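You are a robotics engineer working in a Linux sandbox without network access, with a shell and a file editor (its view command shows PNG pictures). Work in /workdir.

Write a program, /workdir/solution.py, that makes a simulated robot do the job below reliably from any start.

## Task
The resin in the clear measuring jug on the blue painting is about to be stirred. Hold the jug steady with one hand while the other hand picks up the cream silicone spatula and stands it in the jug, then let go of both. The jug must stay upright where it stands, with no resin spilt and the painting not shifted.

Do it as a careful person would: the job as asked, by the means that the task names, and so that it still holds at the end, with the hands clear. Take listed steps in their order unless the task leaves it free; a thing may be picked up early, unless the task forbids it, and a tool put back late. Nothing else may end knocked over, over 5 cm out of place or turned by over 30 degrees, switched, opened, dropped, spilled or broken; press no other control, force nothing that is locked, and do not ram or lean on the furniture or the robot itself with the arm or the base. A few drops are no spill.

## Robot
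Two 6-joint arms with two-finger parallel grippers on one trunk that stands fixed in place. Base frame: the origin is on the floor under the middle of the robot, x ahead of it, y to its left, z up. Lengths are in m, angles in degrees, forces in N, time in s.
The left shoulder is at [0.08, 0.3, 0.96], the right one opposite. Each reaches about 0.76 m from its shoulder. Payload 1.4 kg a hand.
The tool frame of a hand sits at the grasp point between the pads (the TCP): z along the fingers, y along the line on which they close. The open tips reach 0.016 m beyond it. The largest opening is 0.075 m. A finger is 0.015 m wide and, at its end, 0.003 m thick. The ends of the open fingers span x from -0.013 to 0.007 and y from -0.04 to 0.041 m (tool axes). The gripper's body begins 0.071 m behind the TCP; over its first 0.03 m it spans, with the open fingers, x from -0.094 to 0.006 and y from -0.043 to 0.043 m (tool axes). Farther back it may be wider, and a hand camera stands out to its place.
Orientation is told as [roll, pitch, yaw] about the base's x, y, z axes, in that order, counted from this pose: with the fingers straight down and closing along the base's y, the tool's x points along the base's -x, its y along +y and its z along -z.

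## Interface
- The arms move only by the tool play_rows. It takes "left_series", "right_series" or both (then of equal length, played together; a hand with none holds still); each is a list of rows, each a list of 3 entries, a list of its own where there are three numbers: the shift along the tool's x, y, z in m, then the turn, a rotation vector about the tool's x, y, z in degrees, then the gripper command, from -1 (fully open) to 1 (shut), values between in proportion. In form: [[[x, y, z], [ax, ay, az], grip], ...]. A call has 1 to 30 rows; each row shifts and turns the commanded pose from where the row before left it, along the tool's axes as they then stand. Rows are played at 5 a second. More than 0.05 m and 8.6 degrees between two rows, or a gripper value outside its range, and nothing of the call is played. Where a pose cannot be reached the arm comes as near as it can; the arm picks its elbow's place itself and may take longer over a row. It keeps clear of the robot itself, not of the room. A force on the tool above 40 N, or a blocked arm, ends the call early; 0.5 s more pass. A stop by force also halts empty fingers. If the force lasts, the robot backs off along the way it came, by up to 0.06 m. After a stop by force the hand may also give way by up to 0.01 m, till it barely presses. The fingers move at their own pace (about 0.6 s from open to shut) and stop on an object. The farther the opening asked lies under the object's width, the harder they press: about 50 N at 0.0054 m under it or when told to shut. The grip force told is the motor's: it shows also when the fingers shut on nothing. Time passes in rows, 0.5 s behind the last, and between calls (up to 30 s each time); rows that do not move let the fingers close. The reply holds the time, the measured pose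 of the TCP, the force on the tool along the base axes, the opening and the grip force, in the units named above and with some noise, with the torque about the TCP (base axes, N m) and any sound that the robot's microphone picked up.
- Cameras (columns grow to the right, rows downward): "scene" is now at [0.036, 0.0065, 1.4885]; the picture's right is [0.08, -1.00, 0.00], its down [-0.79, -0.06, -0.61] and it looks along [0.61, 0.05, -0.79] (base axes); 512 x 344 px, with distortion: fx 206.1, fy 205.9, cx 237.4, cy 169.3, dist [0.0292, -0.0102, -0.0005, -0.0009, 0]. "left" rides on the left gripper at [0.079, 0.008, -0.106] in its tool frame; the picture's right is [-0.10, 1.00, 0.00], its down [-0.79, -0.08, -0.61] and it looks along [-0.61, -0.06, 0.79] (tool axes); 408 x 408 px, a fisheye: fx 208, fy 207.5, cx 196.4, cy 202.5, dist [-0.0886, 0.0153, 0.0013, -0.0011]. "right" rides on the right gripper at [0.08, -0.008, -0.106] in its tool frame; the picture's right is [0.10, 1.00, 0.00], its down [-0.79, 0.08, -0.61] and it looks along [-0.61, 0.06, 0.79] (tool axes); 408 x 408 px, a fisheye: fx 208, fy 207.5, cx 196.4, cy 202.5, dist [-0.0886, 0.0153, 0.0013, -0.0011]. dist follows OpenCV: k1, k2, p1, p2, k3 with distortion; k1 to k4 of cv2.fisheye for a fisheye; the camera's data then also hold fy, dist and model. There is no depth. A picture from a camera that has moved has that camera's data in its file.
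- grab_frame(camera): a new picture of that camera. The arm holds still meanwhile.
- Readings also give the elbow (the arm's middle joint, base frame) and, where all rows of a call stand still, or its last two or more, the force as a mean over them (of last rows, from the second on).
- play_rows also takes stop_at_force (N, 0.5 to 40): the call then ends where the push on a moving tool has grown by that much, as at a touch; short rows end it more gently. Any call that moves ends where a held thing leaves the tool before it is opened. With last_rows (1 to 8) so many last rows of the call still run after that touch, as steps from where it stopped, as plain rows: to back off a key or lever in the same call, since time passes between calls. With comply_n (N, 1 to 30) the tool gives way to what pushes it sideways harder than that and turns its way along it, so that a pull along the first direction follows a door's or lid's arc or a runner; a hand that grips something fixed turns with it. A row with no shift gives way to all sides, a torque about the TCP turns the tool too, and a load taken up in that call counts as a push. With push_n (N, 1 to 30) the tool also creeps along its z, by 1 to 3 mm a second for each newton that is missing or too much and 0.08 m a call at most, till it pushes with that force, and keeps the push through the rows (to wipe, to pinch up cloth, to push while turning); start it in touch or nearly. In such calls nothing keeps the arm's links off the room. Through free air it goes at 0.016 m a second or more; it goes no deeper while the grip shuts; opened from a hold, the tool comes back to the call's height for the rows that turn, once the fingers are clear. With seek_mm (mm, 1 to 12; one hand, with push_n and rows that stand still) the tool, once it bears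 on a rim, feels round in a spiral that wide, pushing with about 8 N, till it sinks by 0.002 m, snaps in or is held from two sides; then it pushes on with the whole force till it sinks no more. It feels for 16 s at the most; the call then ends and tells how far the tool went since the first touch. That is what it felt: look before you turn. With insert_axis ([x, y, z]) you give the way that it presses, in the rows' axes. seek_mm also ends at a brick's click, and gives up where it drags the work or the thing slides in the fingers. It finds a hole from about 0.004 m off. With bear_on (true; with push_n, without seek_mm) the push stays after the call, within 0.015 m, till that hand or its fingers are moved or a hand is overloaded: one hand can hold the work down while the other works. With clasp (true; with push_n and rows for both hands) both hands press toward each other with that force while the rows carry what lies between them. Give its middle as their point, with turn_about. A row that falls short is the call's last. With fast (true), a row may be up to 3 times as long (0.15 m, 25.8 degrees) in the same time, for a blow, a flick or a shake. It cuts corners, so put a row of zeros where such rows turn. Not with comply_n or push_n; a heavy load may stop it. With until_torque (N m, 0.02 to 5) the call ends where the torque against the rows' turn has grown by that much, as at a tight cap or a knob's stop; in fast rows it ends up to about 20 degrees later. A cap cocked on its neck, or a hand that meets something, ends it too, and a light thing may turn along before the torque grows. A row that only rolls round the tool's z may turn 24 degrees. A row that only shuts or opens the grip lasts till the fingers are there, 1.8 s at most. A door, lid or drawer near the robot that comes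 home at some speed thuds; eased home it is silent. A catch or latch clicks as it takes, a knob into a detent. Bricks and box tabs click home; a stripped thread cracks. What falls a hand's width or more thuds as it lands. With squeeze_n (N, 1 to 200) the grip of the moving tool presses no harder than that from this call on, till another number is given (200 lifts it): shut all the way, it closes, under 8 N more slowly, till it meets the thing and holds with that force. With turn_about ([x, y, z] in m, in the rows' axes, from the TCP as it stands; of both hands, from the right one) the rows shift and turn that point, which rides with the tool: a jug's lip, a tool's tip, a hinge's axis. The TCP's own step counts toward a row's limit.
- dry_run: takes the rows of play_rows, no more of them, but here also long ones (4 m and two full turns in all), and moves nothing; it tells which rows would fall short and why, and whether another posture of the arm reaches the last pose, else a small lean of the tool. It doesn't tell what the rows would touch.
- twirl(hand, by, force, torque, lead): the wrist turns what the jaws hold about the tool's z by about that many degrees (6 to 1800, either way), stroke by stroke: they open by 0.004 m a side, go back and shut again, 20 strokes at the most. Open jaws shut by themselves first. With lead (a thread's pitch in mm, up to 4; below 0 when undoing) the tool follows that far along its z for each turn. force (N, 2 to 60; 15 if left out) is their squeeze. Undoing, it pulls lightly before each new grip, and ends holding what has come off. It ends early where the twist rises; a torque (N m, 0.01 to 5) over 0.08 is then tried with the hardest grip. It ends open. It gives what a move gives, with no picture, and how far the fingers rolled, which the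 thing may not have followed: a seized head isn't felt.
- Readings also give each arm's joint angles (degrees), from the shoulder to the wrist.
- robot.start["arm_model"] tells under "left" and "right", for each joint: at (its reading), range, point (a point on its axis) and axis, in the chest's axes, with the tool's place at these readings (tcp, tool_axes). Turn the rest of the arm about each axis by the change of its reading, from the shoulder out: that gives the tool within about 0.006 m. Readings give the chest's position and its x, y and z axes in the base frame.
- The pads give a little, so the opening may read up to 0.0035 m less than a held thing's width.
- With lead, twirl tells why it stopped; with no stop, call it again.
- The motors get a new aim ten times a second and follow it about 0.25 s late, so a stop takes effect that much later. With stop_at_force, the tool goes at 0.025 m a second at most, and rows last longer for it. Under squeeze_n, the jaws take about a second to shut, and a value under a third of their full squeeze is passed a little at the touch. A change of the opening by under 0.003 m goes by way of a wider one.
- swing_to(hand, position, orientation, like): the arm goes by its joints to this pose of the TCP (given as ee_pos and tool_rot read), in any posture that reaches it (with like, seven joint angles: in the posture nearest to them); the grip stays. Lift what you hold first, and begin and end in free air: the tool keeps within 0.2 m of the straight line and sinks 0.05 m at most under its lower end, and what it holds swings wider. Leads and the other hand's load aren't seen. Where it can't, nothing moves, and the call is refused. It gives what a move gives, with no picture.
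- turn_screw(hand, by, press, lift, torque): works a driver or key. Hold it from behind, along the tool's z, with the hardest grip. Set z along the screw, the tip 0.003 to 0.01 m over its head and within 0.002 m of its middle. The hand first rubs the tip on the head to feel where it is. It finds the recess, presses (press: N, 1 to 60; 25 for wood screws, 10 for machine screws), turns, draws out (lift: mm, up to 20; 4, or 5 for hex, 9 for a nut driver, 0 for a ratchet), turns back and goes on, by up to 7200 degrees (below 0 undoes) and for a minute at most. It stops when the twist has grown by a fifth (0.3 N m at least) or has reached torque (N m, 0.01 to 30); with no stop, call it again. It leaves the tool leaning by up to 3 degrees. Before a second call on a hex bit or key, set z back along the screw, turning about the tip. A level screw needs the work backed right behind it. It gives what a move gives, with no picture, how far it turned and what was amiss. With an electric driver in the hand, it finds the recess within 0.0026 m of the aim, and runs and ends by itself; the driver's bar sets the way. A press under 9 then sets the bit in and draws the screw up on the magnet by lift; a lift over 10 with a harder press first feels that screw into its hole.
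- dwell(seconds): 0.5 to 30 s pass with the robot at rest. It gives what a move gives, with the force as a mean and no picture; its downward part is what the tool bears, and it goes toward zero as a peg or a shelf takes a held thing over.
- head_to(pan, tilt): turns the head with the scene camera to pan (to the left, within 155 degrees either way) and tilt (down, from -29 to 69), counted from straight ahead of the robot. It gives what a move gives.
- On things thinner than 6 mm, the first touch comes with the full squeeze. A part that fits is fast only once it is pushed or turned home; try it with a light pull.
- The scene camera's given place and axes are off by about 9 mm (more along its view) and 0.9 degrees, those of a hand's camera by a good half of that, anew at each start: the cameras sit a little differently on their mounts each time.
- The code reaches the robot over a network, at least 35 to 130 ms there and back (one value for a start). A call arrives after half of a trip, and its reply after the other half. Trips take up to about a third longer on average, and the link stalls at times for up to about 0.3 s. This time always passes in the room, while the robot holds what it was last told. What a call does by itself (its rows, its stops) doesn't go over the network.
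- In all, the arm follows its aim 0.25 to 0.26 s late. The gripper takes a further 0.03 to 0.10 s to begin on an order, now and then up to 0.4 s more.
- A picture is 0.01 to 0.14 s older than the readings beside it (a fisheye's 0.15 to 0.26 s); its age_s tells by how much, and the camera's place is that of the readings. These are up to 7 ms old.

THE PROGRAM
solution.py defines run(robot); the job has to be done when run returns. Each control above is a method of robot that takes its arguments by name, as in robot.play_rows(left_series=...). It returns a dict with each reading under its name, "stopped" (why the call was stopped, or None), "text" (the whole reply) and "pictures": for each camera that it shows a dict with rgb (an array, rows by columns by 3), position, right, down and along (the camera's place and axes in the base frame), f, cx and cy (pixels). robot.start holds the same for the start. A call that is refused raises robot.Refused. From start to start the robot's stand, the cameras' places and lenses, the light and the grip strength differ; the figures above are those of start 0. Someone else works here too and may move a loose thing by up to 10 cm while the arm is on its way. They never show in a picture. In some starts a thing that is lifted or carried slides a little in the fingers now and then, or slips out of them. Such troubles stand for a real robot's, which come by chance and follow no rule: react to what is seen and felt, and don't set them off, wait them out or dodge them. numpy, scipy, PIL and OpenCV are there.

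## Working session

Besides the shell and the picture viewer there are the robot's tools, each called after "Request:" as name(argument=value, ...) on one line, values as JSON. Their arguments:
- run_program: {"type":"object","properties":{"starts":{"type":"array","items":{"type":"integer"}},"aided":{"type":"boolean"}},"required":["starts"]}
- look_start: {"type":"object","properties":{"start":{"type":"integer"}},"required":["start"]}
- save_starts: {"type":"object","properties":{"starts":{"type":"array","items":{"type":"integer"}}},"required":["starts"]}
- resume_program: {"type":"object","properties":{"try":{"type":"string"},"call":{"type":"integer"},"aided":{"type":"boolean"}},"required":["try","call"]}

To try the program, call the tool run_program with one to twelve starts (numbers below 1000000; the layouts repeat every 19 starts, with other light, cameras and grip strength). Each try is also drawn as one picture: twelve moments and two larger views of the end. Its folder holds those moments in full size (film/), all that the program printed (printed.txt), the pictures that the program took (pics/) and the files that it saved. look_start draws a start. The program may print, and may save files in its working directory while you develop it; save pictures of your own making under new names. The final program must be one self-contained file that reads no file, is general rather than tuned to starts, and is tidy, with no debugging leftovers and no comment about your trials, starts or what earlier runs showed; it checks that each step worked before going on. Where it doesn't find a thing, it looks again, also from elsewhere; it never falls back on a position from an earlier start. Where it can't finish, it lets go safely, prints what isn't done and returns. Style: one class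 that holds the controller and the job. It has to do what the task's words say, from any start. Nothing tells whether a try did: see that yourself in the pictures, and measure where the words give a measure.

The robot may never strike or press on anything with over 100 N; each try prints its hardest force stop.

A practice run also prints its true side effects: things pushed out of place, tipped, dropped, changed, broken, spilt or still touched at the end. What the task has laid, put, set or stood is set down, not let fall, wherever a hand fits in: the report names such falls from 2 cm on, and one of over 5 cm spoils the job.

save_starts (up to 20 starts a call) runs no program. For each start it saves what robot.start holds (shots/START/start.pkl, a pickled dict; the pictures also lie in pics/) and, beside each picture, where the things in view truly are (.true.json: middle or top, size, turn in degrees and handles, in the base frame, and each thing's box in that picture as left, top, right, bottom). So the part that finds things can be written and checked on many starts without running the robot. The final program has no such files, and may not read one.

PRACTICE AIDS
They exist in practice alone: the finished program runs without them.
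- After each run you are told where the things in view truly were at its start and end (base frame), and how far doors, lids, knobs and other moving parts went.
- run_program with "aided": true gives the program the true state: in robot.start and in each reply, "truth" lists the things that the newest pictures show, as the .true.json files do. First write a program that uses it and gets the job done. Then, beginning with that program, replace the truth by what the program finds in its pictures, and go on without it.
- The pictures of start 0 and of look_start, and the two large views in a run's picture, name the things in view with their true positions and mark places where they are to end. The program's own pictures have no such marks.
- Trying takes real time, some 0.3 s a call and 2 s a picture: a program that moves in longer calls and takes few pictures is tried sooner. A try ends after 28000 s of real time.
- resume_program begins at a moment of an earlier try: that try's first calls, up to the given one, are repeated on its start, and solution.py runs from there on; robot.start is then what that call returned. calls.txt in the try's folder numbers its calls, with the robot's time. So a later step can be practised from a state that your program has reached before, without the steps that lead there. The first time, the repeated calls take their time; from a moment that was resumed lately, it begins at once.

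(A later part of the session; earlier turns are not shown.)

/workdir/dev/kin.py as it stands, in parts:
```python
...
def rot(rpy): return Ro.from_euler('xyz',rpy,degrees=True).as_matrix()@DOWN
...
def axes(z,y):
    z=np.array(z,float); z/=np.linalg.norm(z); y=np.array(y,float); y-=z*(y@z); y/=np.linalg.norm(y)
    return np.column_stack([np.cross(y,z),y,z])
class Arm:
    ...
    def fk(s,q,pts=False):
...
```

View /workdir/dev/a.png

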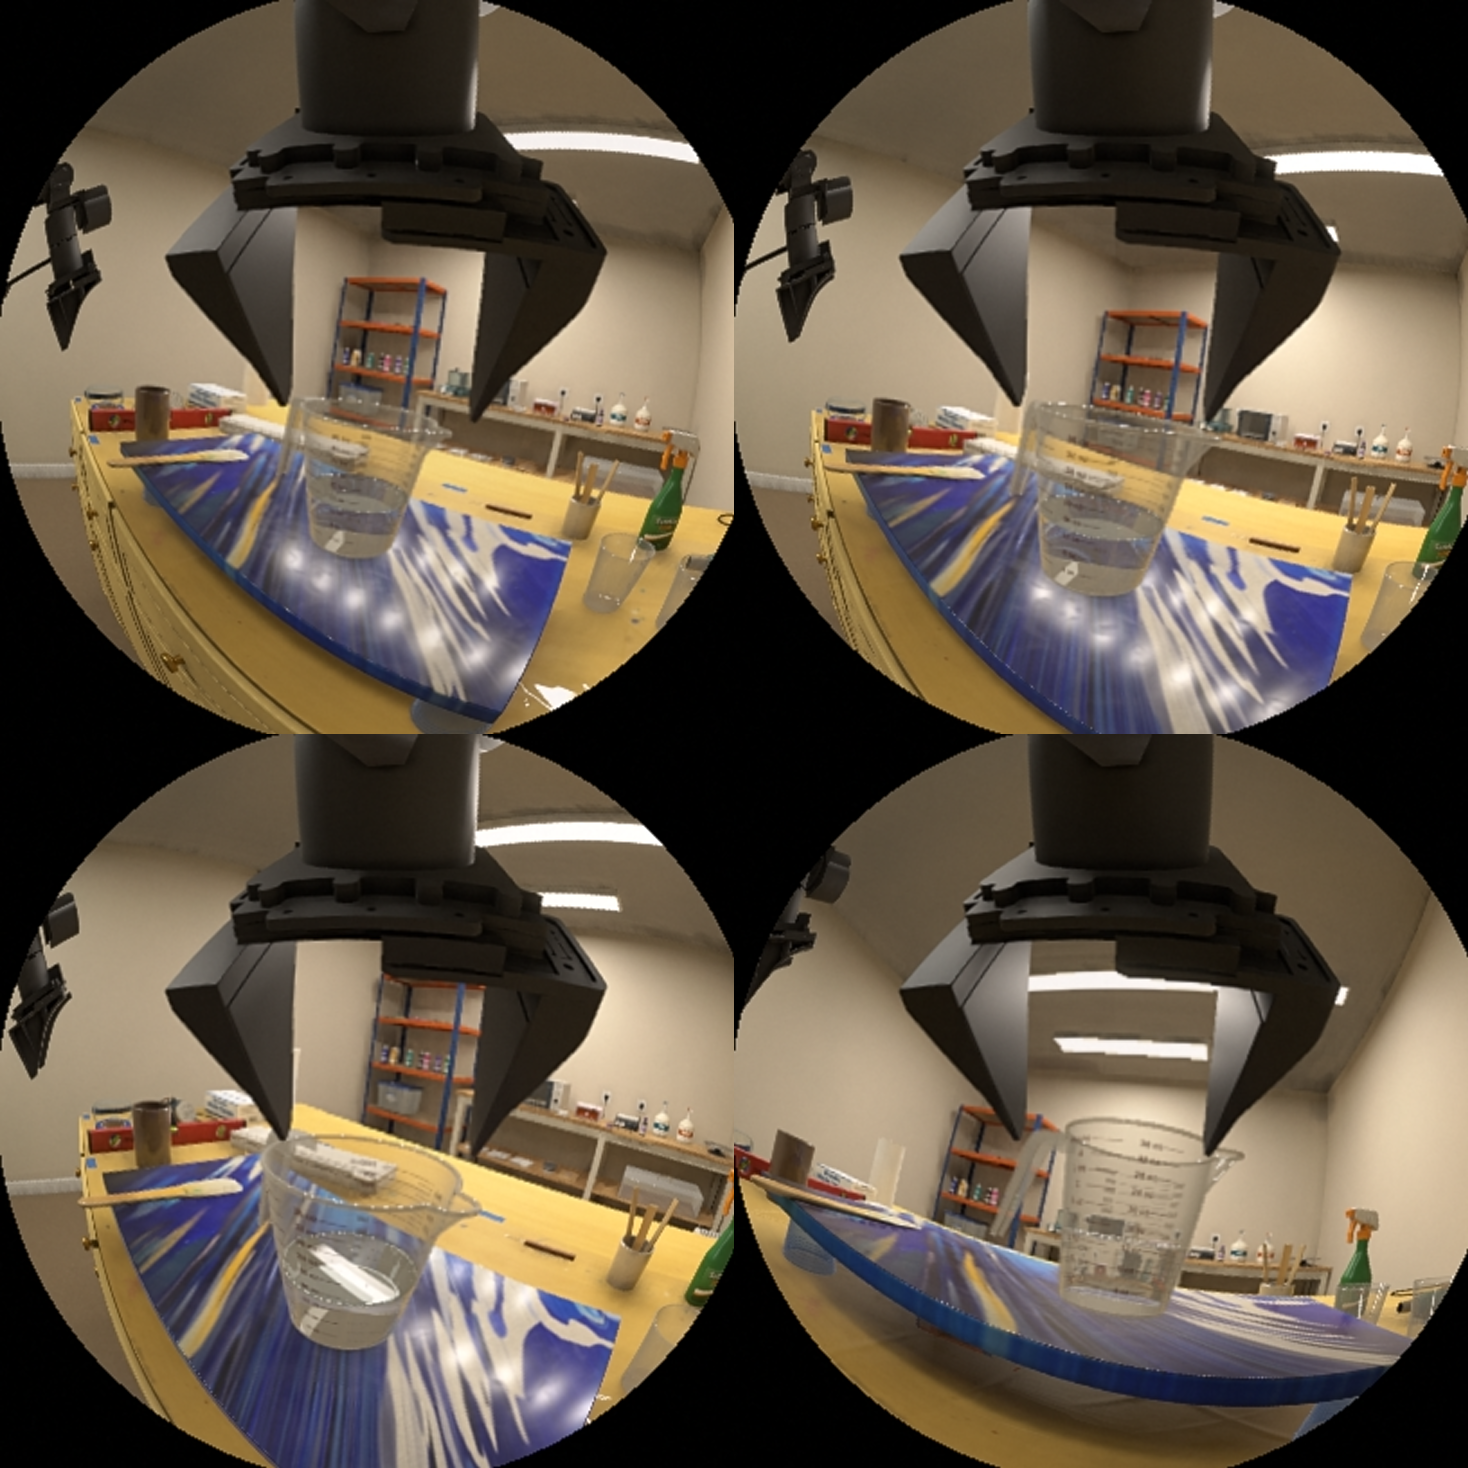

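View /workdir/dev/b.png

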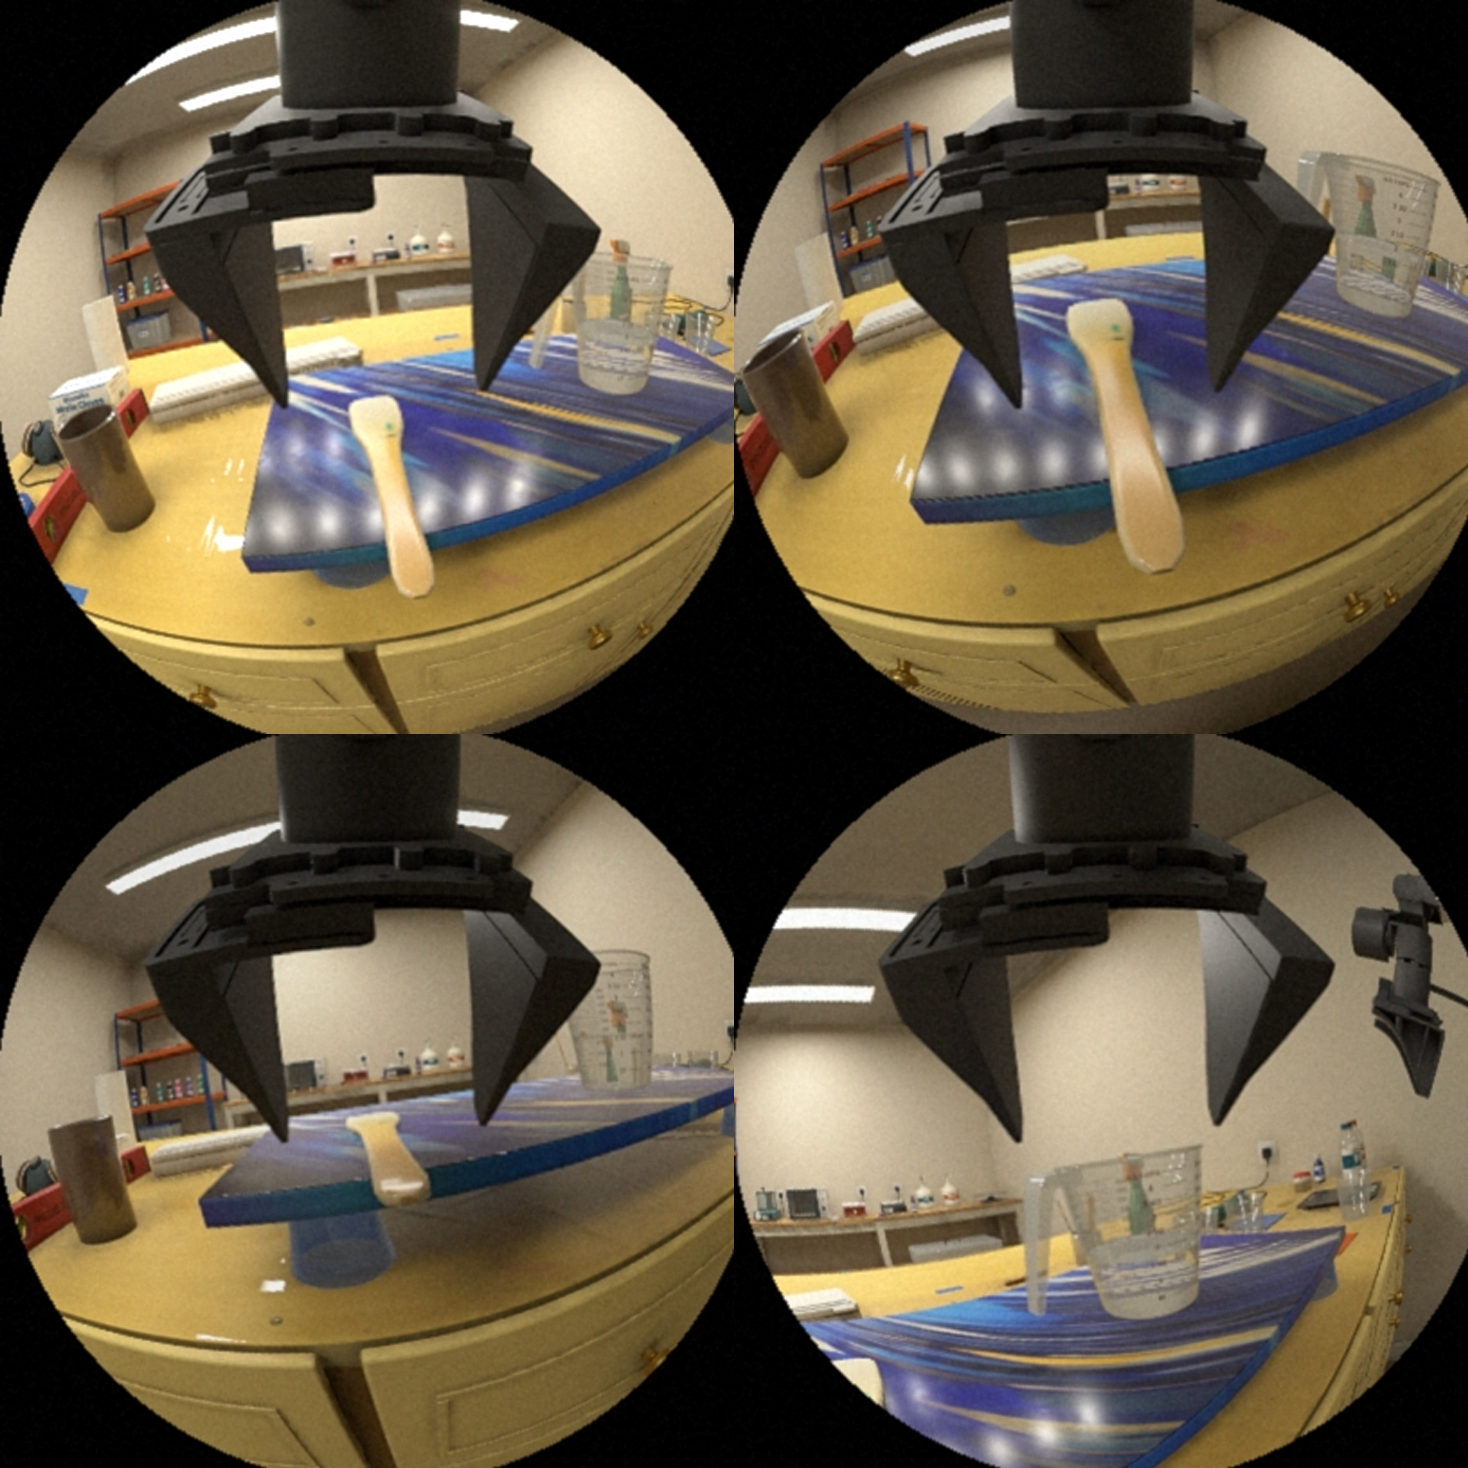

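```bash
cd /workdir; cat >> dev/kin.py <<'EOF'

def dirv(az,dip):
    az,dip=np.radians([az,dip]); return np.array([np.cos(az)*np.cos(dip),np.sin(az)*np.cos(dip),-np.sin(dip)])
def aim(az,dip,roll=0):
    a=np.radians(az)
    return axes(dirv(az,dip),[-np.sin(a),np.cos(a),0])@Ro.from_euler('z',roll,degrees=True).as_matrix()
def aik(side,p,R):
    """analytic; returns joints(6), margin in degrees, points"""
    s=1 if side=='left' else -1
    W=p-R@np.array([0.044,0,0.1665])
    d=W-np.array([0.06,0.3*s,0.96]); az=np.arctan2(d[1],d[0])
    e=np.array([np.cos(az),np.sin(az),0]); n=np.array([-e[1],e[0],0])
    z=R[:,2]; dip=np.arctan2(-z[2],z@e); yaw=np.arcsin(np.clip(z@n,-1,1))
    u=np.hypot(d[0],d[1])-0.02-0.074*np.cos(dip); v=d[2]+0.074*np.sin(dip)
    l1,l2=0.264,0.2522; r=np.hypot(u,v)
    if r>=l1+l2: return None,-(r-l1-l2)*1000-10
    bend=np.arccos(np.clip((r*r-l1*l1-l2*l2)/(2*l1*l2),-1,1))
    a1=np.arctan2(u,v)-np.arctan2(l2*np.sin(bend),l1+l2*np.cos(bend))
    j2=np.degrees(a1); j3=np.degrees(bend)+13.75
    j5=np.degrees(dip)+90-j2-j3+ -0.0
    link=e*np.cos(dip)-np.array([0,0,1])*np.sin(dip); x0=np.cross(n,link); y0=np.cross(z,x0)
    j7=np.degrees(np.arctan2(R[:,0]@y0,R[:,0]@x0))
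    q=np.array([-s*np.degrees(az),j2,j3,j5,90+s*np.degrees(yaw),-s*j7])
    lo=np.array([-148,-88,14+8,-88,2,-118]);hi=np.array([173,118,175,88,178,118])
    return q,min((q-lo).min(),(hi-q).min())
EOF
cat > dev/t2.py <<'EOF'
import sys; sys.path.insert(0,'dev')
from kin import *
np.set_printoptions(precision=1,suppress=True,linewidth=170)
st=pickle.load(open('shots/0/start.pkl','rb'))
for side in ('left','right'):
  A=Arm(st,side)
  for q in ([20,10,0,100,30,110,20],[-10,30,0,60,-20,50,-70]):
    p,R=A.fk(np.array(q,float)); print(q,aik(side,p,R))
print('pick: rows theta, cols phi (0 = from the top, 90 = from the left)')
for p in ([0.418,0.15,0.942],[0.418,0.2,0.942],[0.468,0.15,0.942]):
    print(p); phis=np.arange(-60,121,15); print('    ',' '.join('%5d'%f for f in phis))
    for th in (30,40,50,60,70,80,90):
        row=[]
        for ph in phis:
            t,f=np.radians([th,ph]); m=np.array([0,-np.sin(f),-np.cos(f)]); b=np.array([1.,0,0])
            z=np.cos(t)*b+np.sin(t)*m; x=np.sin(t)*b-np.cos(t)*m
            row.append(aik('left',np.array(p),np.column_stack([x,np.cross(z,x),z]))[1])
        print('%4d'%th,' '.join('%5.0f'%r for r in row))
print('rim pinch: rows azimuth, cols dip; best of two ways and two rolls')
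for c in ([0.591,-0.126],[0.641,-0.126],[0.591,-0.076]):
    print(c); dips=np.arange(10,91,10); print('    ',' '.join('%9d'%f for f in dips))
    for az in range(-220,1,15):
        row=[]
        for dip in dips:
            a,d,sl=np.radians([az,dip,9]); r=np.array([np.cos(a),np.sin(a),0]); t=np.array([-r[1],r[0],0])
            dn=-np.cos(sl)*np.array([0,0,1.])-np.sin(sl)*r; nn=np.cross(t,dn)
            best=(-999,)
            for w in (1,-1):
                for k in (1,-1):
                    R=axes(w*t*np.cos(d)+dn*np.sin(d),k*nn)
                    m=aik('right',np.r_[c,1.068]+0.06*r,R)[1]
                    best=max(best,(m,w,int(R[2,0]>0)))
            row.append('%4.0f/%+d/%d'%best)
        print('%4d'%az,' '.join(row))
EOF
python3 dev/t2.py
```

```text
[20, 10, 0, 100, 30, 110, 20] (array([ 20. ,   9.9, 100. ,  30.1, 110. ,  20. ]), np.float64(57.93140119391856))
[-10, 30, 0, 60, -20, 50, -70] (array([-10. ,  29.9,  60.1, -20. ,  50. , -70. ]), np.float64(38.12271332369557))
[20, 10, 0, 100, 30, 110, 20] (array([ 20. ,  10. , 100. ,  30.1, 110. ,  20. ]), np.float64(57.92179488758572))
[-10, 30, 0, 60, -20, 50, -70] (array([-10. ,  29.9,  60.1, -20. ,  50. , -70. ]), np.float64(38.05567114650342))
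pick: rows theta, cols phi (0 = from the top, 90 = from the left)
[0.418, 0.15, 0.942]
       -60   -45   -30   -15     0    15    30    45    60    75    90   105   120
  30   -35   -51   -61   -50   -41   -31   -21   -10     2     2   -15   -31   -43
  40   -60   -54   -48   -43   -37   -30   -21   -12    -0     9   -16   -38   -53
  50   -33   -38   -38   -37   -34   -30   -24   -16    -5    10   -14   -43   -61
  60   -17   -26   -31   -33   -33   -32   -28   -22   -12     5   -11   -48   -68
  70    -8   -19   -26   -31   -34   -35   -34   -31   -24    -6    -7   -56   -75
  80   -17   -14   -23   -30   -35   -38   -41   -42   -40   -30    -2   -73   -85
  90   -30   -15   -21   -30   -36   -43   -48   -54   -60   -54   -30   -99   -95
[0.418, 0.2, 0.942]
       -60   -45   -30   -15     0    15    30    45    60    75    90   105   120
  30   -24   -41   -55   -58   -47   -37   -26   -14    -1    -1   -20   -37   -50
  40   -46   -57   -59   -51   -44   -37   -28   -18    -5     6   -19   -43   -60
  50   -51   -50   -49   -46   -43   -38   -32   -24   -12     6   -15   -48   -68
  60   -29   -37   -41   -42   -42   -41   -38   -32   -23    -4   -11   -56   -76
  70   -17   -28   -35   -39   -42   -44   -44   -43   -39   -25    -6   -72   -85
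  80    -9   -22   -31   -38   -43   -47   -51   -55   -59   -60   -26   -97   -96
  90   -19   -18   -28   -37   -44   -51   -58   -57   -46   -25   -31  -117  -105
[0.468, 0.15, 0.942]
       -60   -45   -30   -15     0    15    30    45    60    75    90   105   120
  30   -26   -44   -57   -55   -45   -34   -23   -12     1     8    -6   -20   -32
  40   -49   -60   -56   -48   -41   -33   -24   -14    -1    13    -6   -26   -41
  50   -49   -48   -46   -43   -39   -34   -27   -18    -6    10    -5   -31   -48
  60   -28   -35   -38   -39   -38   -35   -31   -24   -13     4    -2   -36   -56
  70   -15   -26   -32   -36   -38   -38   -37   -33   -25    -7     1   -45   -64
  80   -21   -20   -28   -34   -38   -41   -43   -43   -41   -30     6   -62   -74
  90   -46   -22   -26   -33   -40   -45   -50   -55   -60   -55   -39   -87   -84
rim pinch: rows azimuth, cols dip; best of two ways and two rolls
[0.591, -0.126]
            10        20        30        40        50        60        70        80        90
-220   55/-1/0   60/-1/0   61/-1/0   44/-1/0   20/-1/0  -30/-1/1  -31/-1/1  -29/-1/1  -64/+1/0
-205   35/-1/0   41/-1/0   49/-1/0   39/-1/0   19/-1/0  -12/-1/1  -13/-1/1  -23/-1/1  -52/+1/0
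-190   17/-1/0   26/-1/0   34/-1/0   21/-1/0    8/-1/1    7/-1/1   -5/-1/1  -27/-1/1  -47/-1/1
-175  -14/-1/1   -8/-1/1   -5/-1/1   -8/-1/1  -14/-1/1  -22/-1/1  -30/-1/1  -39/-1/1  -49/+1/0
-160  -75/+1/1  -65/+1/1  -57/+1/1  -53/+1/1  -52/+1/1  -51/+1/1  -52/+1/1  -53/+1/1  -55/+1/1
-145    8/+1/0   14/+1/1   11/+1/1    6/+1/1   -0/+1/1  -12/+1/1  -24/+1/1  -35/+1/1  -48/-1/0
-130   21/+1/0   29/+1/0   38/+1/0   27/+1/0    8/+1/0    2/+1/1   -0/+1/1  -25/+1/1  -48/+1/1
-115   40/+1/0   46/+1/0   53/+1/0   42/+1/0   20/+1/0  -17/+1/1  -18/+1/1  -24/+1/1  -55/+1/1
-100   60/+1/0   65/+1/0   61/+1/0   44/+1/0   18/+1/0  -34/+1/0  -36/+1/1  -31/+1/1  -68/+1/1
 -85   68/+1/0   73/+1/0   59/+1/0   39/+1/0    1/+1/0  -49/+1/0  -53/+1/1  -47/+1/1  -86/+1/1
 -70   70/+1/0   67/+1/0   50/+1/0   26/+1/0  -29/+1/0  -55/+1/1  -27/+1/1  -69/+1/1 -108/+1/1
 -55   55/+1/0   55/+1/0   35/+1/0  -16/+1/0  -42/+1/1  -16/+1/1  -56/+1/1  -95/+1/1 -131/+1/1
 -40   38/+1/0   35/+1/0  -14/+1/0  -30/+1/1  -19/+1/1  -55/+1/1  -89/+1/1 -123/+1/1 -154/+1/1
 -25   24/+1/0  -24/+1/0  -18/+1/1  -39/+1/1  -69/+1/1  -97/+1/1 -125/+1/1 -151/+1/1 -176/+1/1
 -10  -20/+1/1  -50/+1/1  -77/+1/1  -99/+1/1 -120/+1/1 -139/+1/1 -159/+1/1 -177/+1/1 -195/+1/1
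[0.641, -0.126]
            10        20        30        40        50        60        70        80        90
-220   53/-1/0   58/-1/0   44/-1/0   20/-1/0  -29/-1/1  -29/-1/1  -29/-1/1  -66/-1/1 -101/+1/0
-205   34/-1/0   40/-1/0   36/-1/0   10/-1/0  -11/-1/1  -11/-1/1  -33/-1/1  -61/-1/1  -90/+1/0
-190   16/-1/0   25/-1/0    5/-1/1    8/-1/1  -11/-1/1  -29/-1/1  -47/-1/1  -66/-1/1  -85/+1/0
-175  -62/-1/1  -51/-1/1  -50/-1/1  -52/-1/1  -57/-1/1  -63/-1/1  -71/-1/1  -79/-1/1  -87/+1/0
-160 -112/+1/1  -98/+1/1  -90/+1/1  -87/+1/1  -85/+1/1  -86/+1/1  -87/+1/1  -89/+1/1  -92/+1/1
-145    9/+1/1    4/+1/1  -16/+1/1  -26/+1/1  -36/+1/1  -47/+1/1  -59/+1/1  -72/+1/1  -85/+1/1
-130   24/+1/0   31/+1/0   24/+1/0   -2/+1/1   -1/+1/1  -16/+1/1  -39/+1/1  -63/+1/1  -86/+1/1
-115   42/+1/0   48/+1/0   41/+1/0   17/+1/0  -20/+1/1  -19/+1/1  -30/+1/1  -62/+1/1  -94/+1/1
-100   62/+1/0   61/+1/0   44/+1/0   19/+1/0  -35/+1/0  -36/+1/1  -32/+1/1  -70/+1/1 -108/+1/1
 -85   71/+1/0   58/+1/0   40/+1/0    6/+1/0  -48/+1/0  -53/+1/1  -45/+1/1  -87/+1/1 -127/+1/1
 -70   64/+1/0   50/+1/0   28/+1/0  -27/+1/0  -57/+1/1  -25/+1/1  -68/+1/1 -110/+1/1 -150/+1/1
 -55   52/+1/0   33/+1/0  -16/+1/0  -46/+1/1  -18/+1/1  -58/+1/1  -98/+1/1 -137/+1/1 -173/+1/1
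 -40   31/+1/0  -17/+1/0  -37/+1/1  -26/+1/1  -62/+1/1  -98/+1/1 -132/+1/1 -165/+1/1 -197/+1/1
 -25  -28/+1/0  -17/+1/1  -52/+1/1  -83/+1/1 -113/+1/1 -141/+1/1 -168/+1/1 -194/+1/1 -219/+1/1
 -10  -57/+1/1  -97/+1/1 -123/+1/1 -145/+1/1 -165/+1/1 -184/+1/1 -203/+1/1 -221/+1/1 -238/+1/1
[0.591, -0.076]
            10        20        30        40        50        60        70        80        90
-220   62/-1/0   66/-1/0   55/-1/0   37/-1/0  -10/-1/0  -36/-1/1  -37/-1/1  -46/-1/1  -83/+1/0
-205   41/-1/0   47/-1/0   52/-1/0   35/-1/0    3/-1/0  -18/-1/1  -19/-1/1  -38/-1/1  -69/+1/0
-190   22/-1/0   30/-1/0   39/-1/0   22/-1/0    1/-1/1    1/-1/1  -16/-1/1  -39/-1/1  -62/+1/0
-175    9/-1/0   17/-1/1   11/-1/1    3/-1/1  -13/-1/1  -24/-1/1  -36/-1/1  -48/-1/1  -61/+1/0
-160  -87/-1/1  -75/-1/1  -67/-1/1  -64/-1/1  -62/-1/1  -62/-1/1  -64/-1/1  -65/-1/1  -68/+1/0
-145  -35/+1/1  -24/+1/1  -23/+1/1  -26/+1/1  -31/+1/1  -38/+1/1  -46/+1/1  -54/+1/1  -63/+1/1
-130   16/+1/0   25/+1/0   29/+1/0   10/+1/0    9/+1/1    3/+1/1  -22/+1/1  -41/+1/1  -61/+1/1
-115   34/+1/0   40/+1/0   48/+1/0   31/+1/0   -5/+1/0  -11/+1/1  -12/+1/1  -37/+1/1  -66/+1/1
-100   54/+1/0   59/+1/0   55/+1/0   37/+1/0    2/+1/0  -29/+1/1  -30/+1/1  -42/+1/1  -77/+1/1
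 -85   70/+1/0   69/+1/0   54/+1/0   34/+1/0  -17/+1/0  -46/+1/1  -14/+1/1  -55/+1/1  -94/+1/1
 -70   71/+1/0   64/+1/0   47/+1/0   21/+1/0  -36/+1/0  -61/+1/1  -33/+1/1  -75/+1/1 -115/+1/1
 -55   62/+1/0   53/+1/0   33/+1/0  -20/+1/0  -47/+1/1  -19/+1/1  -60/+1/1 -100/+1/1 -138/+1/1
 -40   44/+1/0   35/+1/0  -14/+1/0  -36/+1/1  -18/+1/1  -56/+1/1  -93/+1/1 -128/+1/1 -162/+1/1
 -25   29/+1/0  -21/+1/0  -25/+1/1  -34/+1/1  -67/+1/1  -98/+1/1 -128/+1/1 -157/+1/1 -184/+1/1
 -10  -35/+1/1  -37/+1/1  -68/+1/1  -94/+1/1 -118/+1/1 -141/+1/1 -163/+1/1 -184/+1/1 -204/+1/1
```

```bash
cd /workdir; cat > dev/t3.py <<'EOF'
import sys; sys.path.insert(0,'dev')
from kin import *
np.set_printoptions(precision=0,suppress=True,linewidth=170)
for c in ([0.591,-0.126],[0.641,-0.126],[0.70,-0.17]):
  print(c)
  for s in (0.17,0.22):
    for th in (-90,-60,-30,0,30,40,50,60,75,90):
      out=[]
      for (tipz,lean,off) in ((0.945,25,-0.01),(0.945,10,0),(1.09,25,0.02),(1.09,45,0.01)):
        best=(-999,)
        for laz in range(0,360,15):
          h=np.array([np.cos(np.radians(laz)),np.sin(np.radians(laz)),0]); up=h*np.sin(np.radians(lean))+np.array([0,0,np.cos(np.radians(lean))])
          p=np.r_[c,tipz]+off*h+s*up; b=-up
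          m0=np.cross(b,[0,0,1.]); m0/=np.linalg.norm(m0); m1=np.cross(b,m0)
          for r in range(0,360,15):
            m=m0*np.cos(np.radians(r))+m1*np.sin(np.radians(r)); t=np.radians(th)
            z=np.cos(t)*b+np.sin(t)*m; x=np.sin(t)*b-np.cos(t)*m
            q,mg=aik('left',p,np.column_stack([x,np.cross(z,x),z]))
            if mg>best[0]: best=(mg,laz,np.degrees(np.arctan2(z[1],z[0])),-np.degrees(np.arcsin(z[2])))
        out.append('%5.0f (lean az %3d, tool az %4.0f dip %3.0f)'%best)
      print(s,'%4d'%th,*out)
EOF
python3 dev/t3.py
```

```text
[0.591, -0.126]
0.17  -90   -10 (lean az 150, tool az -106 dip  -6)   -10 (lean az  30, tool az  -90 dip  -5)   -12 (lean az 150, tool az -106 dip  -6)     1 (lean az 225, tool az  -10 dip -30)
0.17  -60    -6 (lean az 105, tool az    1 dip  27)   -10 (lean az 240, tool az  -10 dip  27)   -11 (lean az 210, tool az  -34 dip  21)    13 (lean az 165, tool az  -83 dip  21)
0.17  -30   -10 (lean az 105, tool az  -30 dip  47)   -35 (lean az 135, tool az  -45 dip  50)   -15 (lean az 135, tool az  -45 dip  35)    12 (lean az 150, tool az  -64 dip  31)
0.17    0   -64 (lean az 135, tool az  -45 dip  65)  -161 (lean az 135, tool az  -45 dip  80)  -141 (lean az 135, tool az  -45 dip  65)   -10 (lean az 150, tool az  -30 dip  45)
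0.17   30   -25 (lean az 135, tool az  -45 dip  35)  -122 (lean az 135, tool az  -45 dip  50)  -102 (lean az 135, tool az  -45 dip  35)    39 (lean az 135, tool az  -45 dip  15)
0.17   40    29 (lean az 135, tool az  -45 dip  25)   -80 (lean az 135, tool az  -45 dip  40)   -59 (lean az 135, tool az  -45 dip  25)    57 (lean az 135, tool az  -45 dip   5)
0.17   50    50 (lean az 135, tool az  -45 dip  15)   -38 (lean az 135, tool az  -45 dip  30)   -17 (lean az 135, tool az  -45 dip  15)    71 (lean az 135, tool az  -45 dip  -5)
0.17   60    64 (lean az 135, tool az  -45 dip   5)    17 (lean az 135, tool az  -45 dip  20)    32 (lean az 135, tool az  -45 dip   5)    70 (lean az 120, tool az  -22 dip  -5)
0.17   75    63 (lean az 180, tool az  -57 dip   2)    49 (lean az 135, tool az  -45 dip   5)    57 (lean az 135, tool az  -45 dip -10)    63 (lean az 180, tool az  -58 dip  -9)
0.17   90    55 (lean az  75, tool az  -15 dip   0)    56 (lean az  90, tool az  -30 dip  -5)    58 (lean az 180, tool az  -48 dip -17)    61 (lean az 195, tool az  -64 dip -11)
0.22  -90   -10 (lean az 255, tool az   -1 dip  -6)   -11 (lean az 210, tool az   15 dip -10)   -10 (lean az 150, tool az -106 dip  -6)     1 (lean az  60, tool az  -65 dip -30)
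0.22  -60    -7 (lean az 105, tool az    1 dip  27)   -12 (lean az 180, tool az   -0 dip  20)   -17 (lean az  90, tool az  -26 dip  21)    13 (lean az 165, tool az  -83 dip  21)
0.22  -30   -19 (lean az  90, tool az  -63 dip  39)   -58 (lean az 135, tool az  -45 dip  50)   -36 (lean az 135, tool az  -45 dip  35)    12 (lean az 150, tool az  -64 dip  31)
0.22    0   -76 (lean az 135, tool az  -45 dip  65)  -183 (lean az 135, tool az  -45 dip  80)  -162 (lean az 135, tool az  -45 dip  65)   -13 (lean az 135, tool az  -45 dip  45)
0.22   30   -37 (lean az 135, tool az  -45 dip  35)  -145 (lean az 135, tool az  -45 dip  50)  -124 (lean az 135, tool az  -45 dip  35)    35 (lean az 135, tool az  -45 dip  15)
0.22   40    19 (lean az 135, tool az  -45 dip  25)  -103 (lean az 135, tool az  -45 dip  40)   -81 (lean az 135, tool az  -45 dip  25)    56 (lean az 135, tool az  -45 dip   5)
0.22   50    45 (lean az 135, tool az  -45 dip  15)   -61 (lean az 135, tool az  -45 dip  30)   -39 (lean az 135, tool az  -45 dip  15)    70 (lean az 135, tool az  -45 dip  -5)
0.22   60    61 (lean az 135, tool az  -45 dip   5)   -20 (lean az 135, tool az  -45 dip  20)    16 (lean az 135, tool az  -45 dip   5)    69 (lean az 120, tool az  -22 dip  -5)
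0.22   75    65 (lean az 180, tool az  -43 dip  -3)    40 (lean az 135, tool az  -45 dip   5)    50 (lean az 135, tool az  -45 dip -10)    68 (lean az 105, tool az  -17 dip  -9)
0.22   90    60 (lean az 195, tool az  -61 dip  -6)    58 (lean az 150, tool az  -45 dip -10)    59 (lean az 165, tool az  -47 dip -21)    61 (lean az  90, tool az  -11 dip -11)
[0.641, -0.126]
0.17  -90   -10 (lean az  60, tool az  -72 dip -17)   -10 (lean az   0, tool az  -15 dip  10)   -11 (lean az 150, tool az  -92 dip -12)    -7 (lean az 210, tool az   -9 dip -38)
0.17  -60   -12 (lean az  75, tool az  -79 dip   8)   -11 (lean az 210, tool az  -12 dip  23)   -10 (lean az 165, tool az  -66 dip  16)     2 (lean az 180, tool az  -68 dip  21)
0.17  -30   -11 (lean az 105, tool az  -57 dip  37)   -68 (lean az 150, tool az  -30 dip  50)   -42 (lean az 150, tool az  -30 dip  35)    -0 (lean az 165, tool az  -49 dip  31)
0.17    0   -97 (lean az 150, tool az  -30 dip  65)  -194 (lean az 150, tool az  -30 dip  80)  -167 (lean az 150, tool az  -30 dip  65)   -33 (lean az 150, tool az  -30 dip  45)
0.17   30   -57 (lean az 150, tool az  -30 dip  35)  -155 (lean az 150, tool az  -30 dip  50)  -128 (lean az 150, tool az  -30 dip  35)    20 (lean az 150, tool az  -30 dip  15)
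0.17   40   -17 (lean az 150, tool az  -30 dip  25)  -112 (lean az 150, tool az  -30 dip  40)   -86 (lean az 150, tool az  -30 dip  25)    45 (lean az 150, tool az  -30 dip   5)
0.17   50    32 (lean az 150, tool az  -30 dip  15)   -71 (lean az 150, tool az  -30 dip  30)   -45 (lean az 150, tool az  -30 dip  15)    60 (lean az 150, tool az  -30 dip  -5)
0.17   60    49 (lean az 150, tool az  -30 dip   5)   -32 (lean az 150, tool az  -30 dip  20)     6 (lean az 150, tool az  -30 dip   5)    63 (lean az 165, tool az  -41 dip -10)
0.17   75    55 (lean az 120, tool az  -17 dip  -3)    30 (lean az 150, tool az  -30 dip   5)    43 (lean az 150, tool az  -30 dip -10)    58 (lean az 180, tool az  -58 dip  -9)
0.17   90    49 (lean az  90, tool az  -14 dip  -6)    48 (lean az 150, tool az  -30 dip -10)    53 (lean az 165, tool az  -47 dip -21)    50 (lean az 195, tool az  -64 dip -11)
0.22  -90   -12 (lean az 165, tool az   17 dip -21)   -10 (lean az  15, tool az  -45 dip   5)   -10 (lean az 120, tool az   16 dip  -6)    -7 (lean az  90, tool az  -69 dip -43)
0.22  -60   -13 (lean az 120, tool az    4 dip  21)   -11 (lean az 105, tool az  -19 dip  25)   -12 (lean az 180, tool az  -51 dip  16)     4 (lean az 135, tool az   14 dip  11)
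0.22  -30   -14 (lean az 120, tool az  -60 dip  35)   -89 (lean az 150, tool az  -30 dip  50)   -61 (lean az 150, tool az  -30 dip  35)    -4 (lean az 150, tool az  -59 dip  26)
0.22    0  -107 (lean az 150, tool az  -30 dip  65)  -215 (lean az 150, tool az  -30 dip  80)  -187 (lean az 150, tool az  -30 dip  65)   -37 (lean az 150, tool az  -30 dip  45)
0.22   30   -67 (lean az 150, tool az  -30 dip  35)  -176 (lean az 150, tool az  -30 dip  50)  -148 (lean az 150, tool az  -30 dip  35)    17 (lean az 150, tool az  -30 dip  15)
0.22   40   -26 (lean az 150, tool az  -30 dip  25)  -134 (lean az 150, tool az  -30 dip  40)  -106 (lean az 150, tool az  -30 dip  25)    44 (lean az 150, tool az  -30 dip   5)
0.22   50    27 (lean az 150, tool az  -30 dip  15)   -92 (lean az 150, tool az  -30 dip  30)   -64 (lean az 150, tool az  -30 dip  15)    60 (lean az 150, tool az  -30 dip  -5)
0.22   60    47 (lean az 150, tool az  -30 dip   5)   -51 (lean az 150, tool az  -30 dip  20)   -24 (lean az 150, tool az  -30 dip   5)    67 (lean az 135, tool az  -19 dip -10)
0.22   75    60 (lean az 165, tool az  -44 dip  -7)    16 (lean az 150, tool az  -30 dip   5)    36 (lean az 150, tool az  -30 dip -10)    57 (lean az 180, tool az  -58 dip  -9)
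0.22   90    53 (lean az 195, tool az  -47 dip -12)    43 (lean az 150, tool az  -30 dip -10)    53 (lean az 150, tool az  -30 dip -25)    53 (lean az  90, tool az  -22 dip -21)
[0.7, -0.17]
0.17  -90   -11 (lean az 180, tool az  -32 dip -21)   -15 (lean az 135, tool az  -30 dip -10)   -12 (lean az 135, tool az  -13 dip -21)   -11 (lean az 195, tool az  -40 dip -30)
0.17  -60   -12 (lean az 195, tool az  -24 dip  11)   -35 (lean az 150, tool az  -30 dip  20)   -15 (lean az 165, tool az  -28 dip   6)   -13 (lean az 195, tool az  -11 dip -10)
0.17  -30   -42 (lean az 150, tool az  -30 dip  35)  -131 (lean az 150, tool az  -30 dip  50)   -96 (lean az 150, tool az  -30 dip  35)   -12 (lean az 150, tool az  -15 dip  18)
0.17    0  -159 (lean az 150, tool az  -30 dip  65)  -256 (lean az 150, tool az  -30 dip  80)  -221 (lean az 150, tool az  -30 dip  65)   -86 (lean az 150, tool az  -30 dip  45)
0.17   30  -120 (lean az 150, tool az  -30 dip  35)  -217 (lean az 150, tool az  -30 dip  50)  -181 (lean az 150, tool az  -30 dip  35)   -48 (lean az 150, tool az  -30 dip  15)
0.17   40   -80 (lean az 150, tool az  -30 dip  25)  -175 (lean az 150, tool az  -30 dip  40)  -139 (lean az 150, tool az  -30 dip  25)   -12 (lean az 150, tool az  -30 dip   5)
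0.17   50   -44 (lean az 150, tool az  -30 dip  15)  -134 (lean az 150, tool az  -30 dip  30)   -99 (lean az 150, tool az  -30 dip  15)    30 (lean az 150, tool az  -30 dip  -5)
0.17   60   -14 (lean az 150, tool az  -30 dip   5)   -96 (lean az 150, tool az  -30 dip  20)   -62 (lean az 150, tool az  -30 dip   5)    44 (lean az 150, tool az  -30 dip -15)
0.17   75    28 (lean az 150, tool az  -30 dip -10)   -48 (lean az 150, tool az  -30 dip   5)   -18 (lean az 150, tool az  -30 dip -10)    46 (lean az 165, tool az  -47 dip -24)
0.17   90    33 (lean az 135, tool az  -29 dip -24)   -19 (lean az 150, tool az  -30 dip -10)    20 (lean az 150, tool az  -30 dip -25)    38 (lean az 180, tool az  -55 dip -30)
0.22  -90   -10 (lean az  90, tool az  -42 dip -17)   -15 (lean az 150, tool az  -30 dip -10)   -10 (lean az 150, tool az  -62 dip -21)   -10 (lean az 105, tool az    4 dip -11)
0.22  -60   -13 (lean az 105, tool az  -24 dip  16)   -47 (lean az 150, tool az  -30 dip  20)   -14 (lean az 150, tool az  -30 dip   5)   -11 (lean az  90, tool az  -41 dip   3)
0.22  -30   -45 (lean az 150, tool az  -30 dip  35)  -149 (lean az 150, tool az  -30 dip  50)  -111 (lean az 150, tool az  -30 dip  35)   -11 (lean az 120, tool az  -60 dip  15)
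0.22    0  -166 (lean az 150, tool az  -30 dip  65)  -275 (lean az 150, tool az  -30 dip  80)  -237 (lean az 150, tool az  -30 dip  65)   -85 (lean az 150, tool az  -30 dip  45)
0.22   30  -126 (lean az 150, tool az  -30 dip  35)  -236 (lean az 150, tool az  -30 dip  50)  -198 (lean az 150, tool az  -30 dip  35)   -46 (lean az 150, tool az  -30 dip  15)
0.22   40   -85 (lean az 150, tool az  -30 dip  25)  -194 (lean az 150, tool az  -30 dip  40)  -155 (lean az 150, tool az  -30 dip  25)     2 (lean az 150, tool az  -30 dip   5)
0.22   50   -48 (lean az 150, tool az  -30 dip  15)  -152 (lean az 150, tool az  -30 dip  30)  -114 (lean az 150, tool az  -30 dip  15)    35 (lean az 150, tool az  -30 dip  -5)
0.22   60   -15 (lean az 150, tool az  -30 dip   5)  -113 (lean az 150, tool az  -30 dip  20)   -76 (lean az 150, tool az  -30 dip   5)    49 (lean az 150, tool az  -30 dip -15)
0.22   75    31 (lean az 150, tool az  -30 dip -10)   -62 (lean az 150, tool az  -30 dip   5)   -28 (lean az 150, tool az  -30 dip -10)    50 (lean az 120, tool az  -28 dip -24)
0.22   90    39 (lean az 135, tool az  -29 dip -24)   -27 (lean az 150, tool az  -30 dip -10)    17 (lean az 150, tool az  -30 dip -25)    42 (lean az 180, tool az  -55 dip -30)
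```

```bash
cd /workdir; cat > dev/cam.py <<'EOF'
import numpy as np, cv2
from scipy.spatial.transform import Rotation as Ro
class Cam:
    def __init__(s,p):
        s.d=p; s.rgb=p['rgb']; s.p=np.array(p['position'],float)
        U,_,V=np.linalg.svd(np.column_stack([p['right'],p['down'],p['along']])); s.R=U@V
        s.K=np.array([[p['f'],0,p['cx']],[0,p['fy'],p['cy']],[0,0,1.]]); s.k=np.array(p['dist'],float); s.fish=p['model']=='fisheye'
    def proj(s,P):
        c=(np.asarray(P,float)-s.p)@s.R; x,y,z=c[...,0],c[...,1],c[...,2]; k=s.k
        if s.fish:
            r=np.hypot(x,y)+1e-12; t=np.arctan2(r,z); t2=np.minimum(t*t,1.9)
            g=t*(1+t2*(k[0]+t2*(k[1]+t2*(k[2]+t2*k[3]))))/r; u,v=x*g,y*g
        else:
            x=x/z;y=y/z;r2=x*x+y*y;g=1+r2*(k[0]+r2*(k[1]+r2*k[4]))
            u=x*g+2*k[2]*x*y+k[3]*(r2+2*x*x); v=y*g+k[2]*(r2+2*y*y)+2*k[3]*x*y
        return np.stack([u*s.K[0,0]+s.K[0,2],v*s.K[1,1]+s.K[1,2]],-1)
    def ray(s,uv):
        uv=np.asarray(uv,float); a=uv.reshape(-1,1,2)
        n=(cv2.fisheye.undistortPoints(a,s.K,s.k) if s.fish else cv2.undistortPoints(a,s.K,s.k)).reshape(-1,2)
        d=np.c_[n,np.ones(len(n))]; d/=np.linalg.norm(d,axis=1)[:,None]
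        return (d@s.R.T).reshape(uv.shape[:-1]+(3,))
    def plane(s,uv,z):
        d=s.ray(uv); return s.p+d*((z-s.p[2])/d[...,2])[...,None]
    def ortho(s,x0,x1,y0,y1,z,res):
        X,Y=np.meshgrid(np.arange(x1,x0,-res),np.arange(y1,y0,-res),indexing='ij')
        uv=s.proj(np.stack([X,Y,np.full_like(X,z)],-1)).astype(np.float32)
        return cv2.remap(s.rgb,uv[...,0],uv[...,1],cv2.INTER_CUBIC)
def rect(c,l,w,yaw,z,n=30):
    a=np.radians(yaw); u=np.array([np.cos(a),np.sin(a),0]); v=np.array([-u[1],u[0],0]); c=np.array([c[0],c[1],z])
    C=[c+u*l/2*i+v*w/2*j for i,j in ((1,1),(1,-1),(-1,-1),(-1,1),(1,1))]
    return np.vstack([np.linspace(C[i],C[i+1],n) for i in range(4)])
def circ(c,r,z,n=60):
    a=np.linspace(0,2*np.pi,n); return np.c_[c[0]+r*np.cos(a),c[1]+r*np.sin(a),np.full(n,z)]
def draw(cam,curves,scale=2,crop=None,dots=True):
    im=cv2.resize(cam.rgb[...,::-1],None,fx=scale,fy=scale,interpolation=cv2.INTER_CUBIC)
    for P,col in curves:
        uv=(cam.proj(P)+.5)*scale-.5
        for u in uv:
            if np.all(np.abs(u)<1e4): cv2.circle(im,tuple((u*16).astype(int)),12,col,-1,cv2.LINE_AA,4)
    if crop is not None: im=im[crop[1]*scale:crop[3]*scale,crop[0]*scale:crop[2]*scale]
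    return np.ascontiguousarray(im[::-1,::-1]) if cam.fish else im
EOF
cat > dev/t4.py <<'EOF'
import sys; sys.path.insert(0,'dev')
from kin import *; from cam import *
log=pickle.load(open('runs/002_start0/log.pkl','rb'))
print(log[1][3])
ims=[]
for i in (3,5,7,8):
    c,p,st,tr=log[i]; cam=Cam(p); t=np.array(st[c+'_ee_pos']); R=rot(st[c+'_tool_rot'])
    tips=np.array([t+R@[x,y,z] for y in (-.0375,.0375) for x,z in ((0,0),(0,.016),(0.007,0.016),(-.013,.016))])
    cur=[(rect([.602,.004],.61,.305,-88,.938),(0,0,255)),(rect([.518,.2],.048,.244,-90,.946,15),(0,255,0)),(circ([.591,-.076],.0645,1.079),(255,0,255)),(circ([.591,-.076],.045,.938),(255,0,255)),(tips,(0,255,255))]
    ims.append(draw(cam,cur))
cv2.imwrite('dev/a.png',np.vstack([np.hstack(ims[:2]),np.hstack(ims[2:])])[::1,::1])
EOF
python3 dev/t4.py
```

```text
[{'name': 'measuring jug', 'centre': [0.591, -0.059, 1.009], 'size': [0.207, 0.129, 0.14], 'yaw': -89.0, 'tilt': 0, 'foot_top_z': [0.938, 1.079], 'handles': [[0.59, 0.028, 1.028]]}, {'name': 'silicone spatula', 'centre': [0.518, 0.2, 0.942], 'size': [0.048, 0.008, 0.244], 'yaw': -90.0, 'tilt': 90, 'foot_top_z': [0.938, 0.947]}, {'name': 'jug', 'top': [0.591, -0.076, 0.942], 'size': [0.064, 0.064], 'yaw': -89.0}, {'name': 'stand cup', 'centre': [0.499, -0.273, 0.89], 'size': [0.073, 0.073, 0.06], 'yaw': -70.0, 'tilt': 180, 'foot_top_z': [0.86, 0.92]}, {'name': 'stand cup', 'centre': [0.502, 0.239, 0.89], 'size': [0.073, 0.073, 0.06], 'yaw': -50.0, 'tilt': 180, 'foot_top_z': [0.86, 0.92]}, {'name': 'pour painting', 'centre': [0.602, 0.004, 0.929], 'size': [0.61, 0.305, 0.018], 'yaw': -88.0, 'tilt': 0, 'foot_top_z': [0.92, 0.938]}, {'name': 'stoneware spatula pot', 'centre': [0.58, 0.52, 0.923], 'size': [0.092, 0.09, 0.125], 'yaw': -90.0, 'tilt': 0, 'foot_top_z':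 [0.86, 0.985]}, {'name': 'notched spreader', 'centre': [0.521, -0.446, 0.861], 'size': [0.1, 0.082, 0.002], 'yaw': -98.0, 'tilt': 0, 'foot_top_z': [0.86, 0.862]}, {'name': 'mixing cup', 'centre': [0.755, -0.377, 0.906], 'size': [0.084, 0.084, 0.092], 'yaw': -90.0, 'tilt': 0, 'foot_top_z': [0.86, 0.952]}]
```

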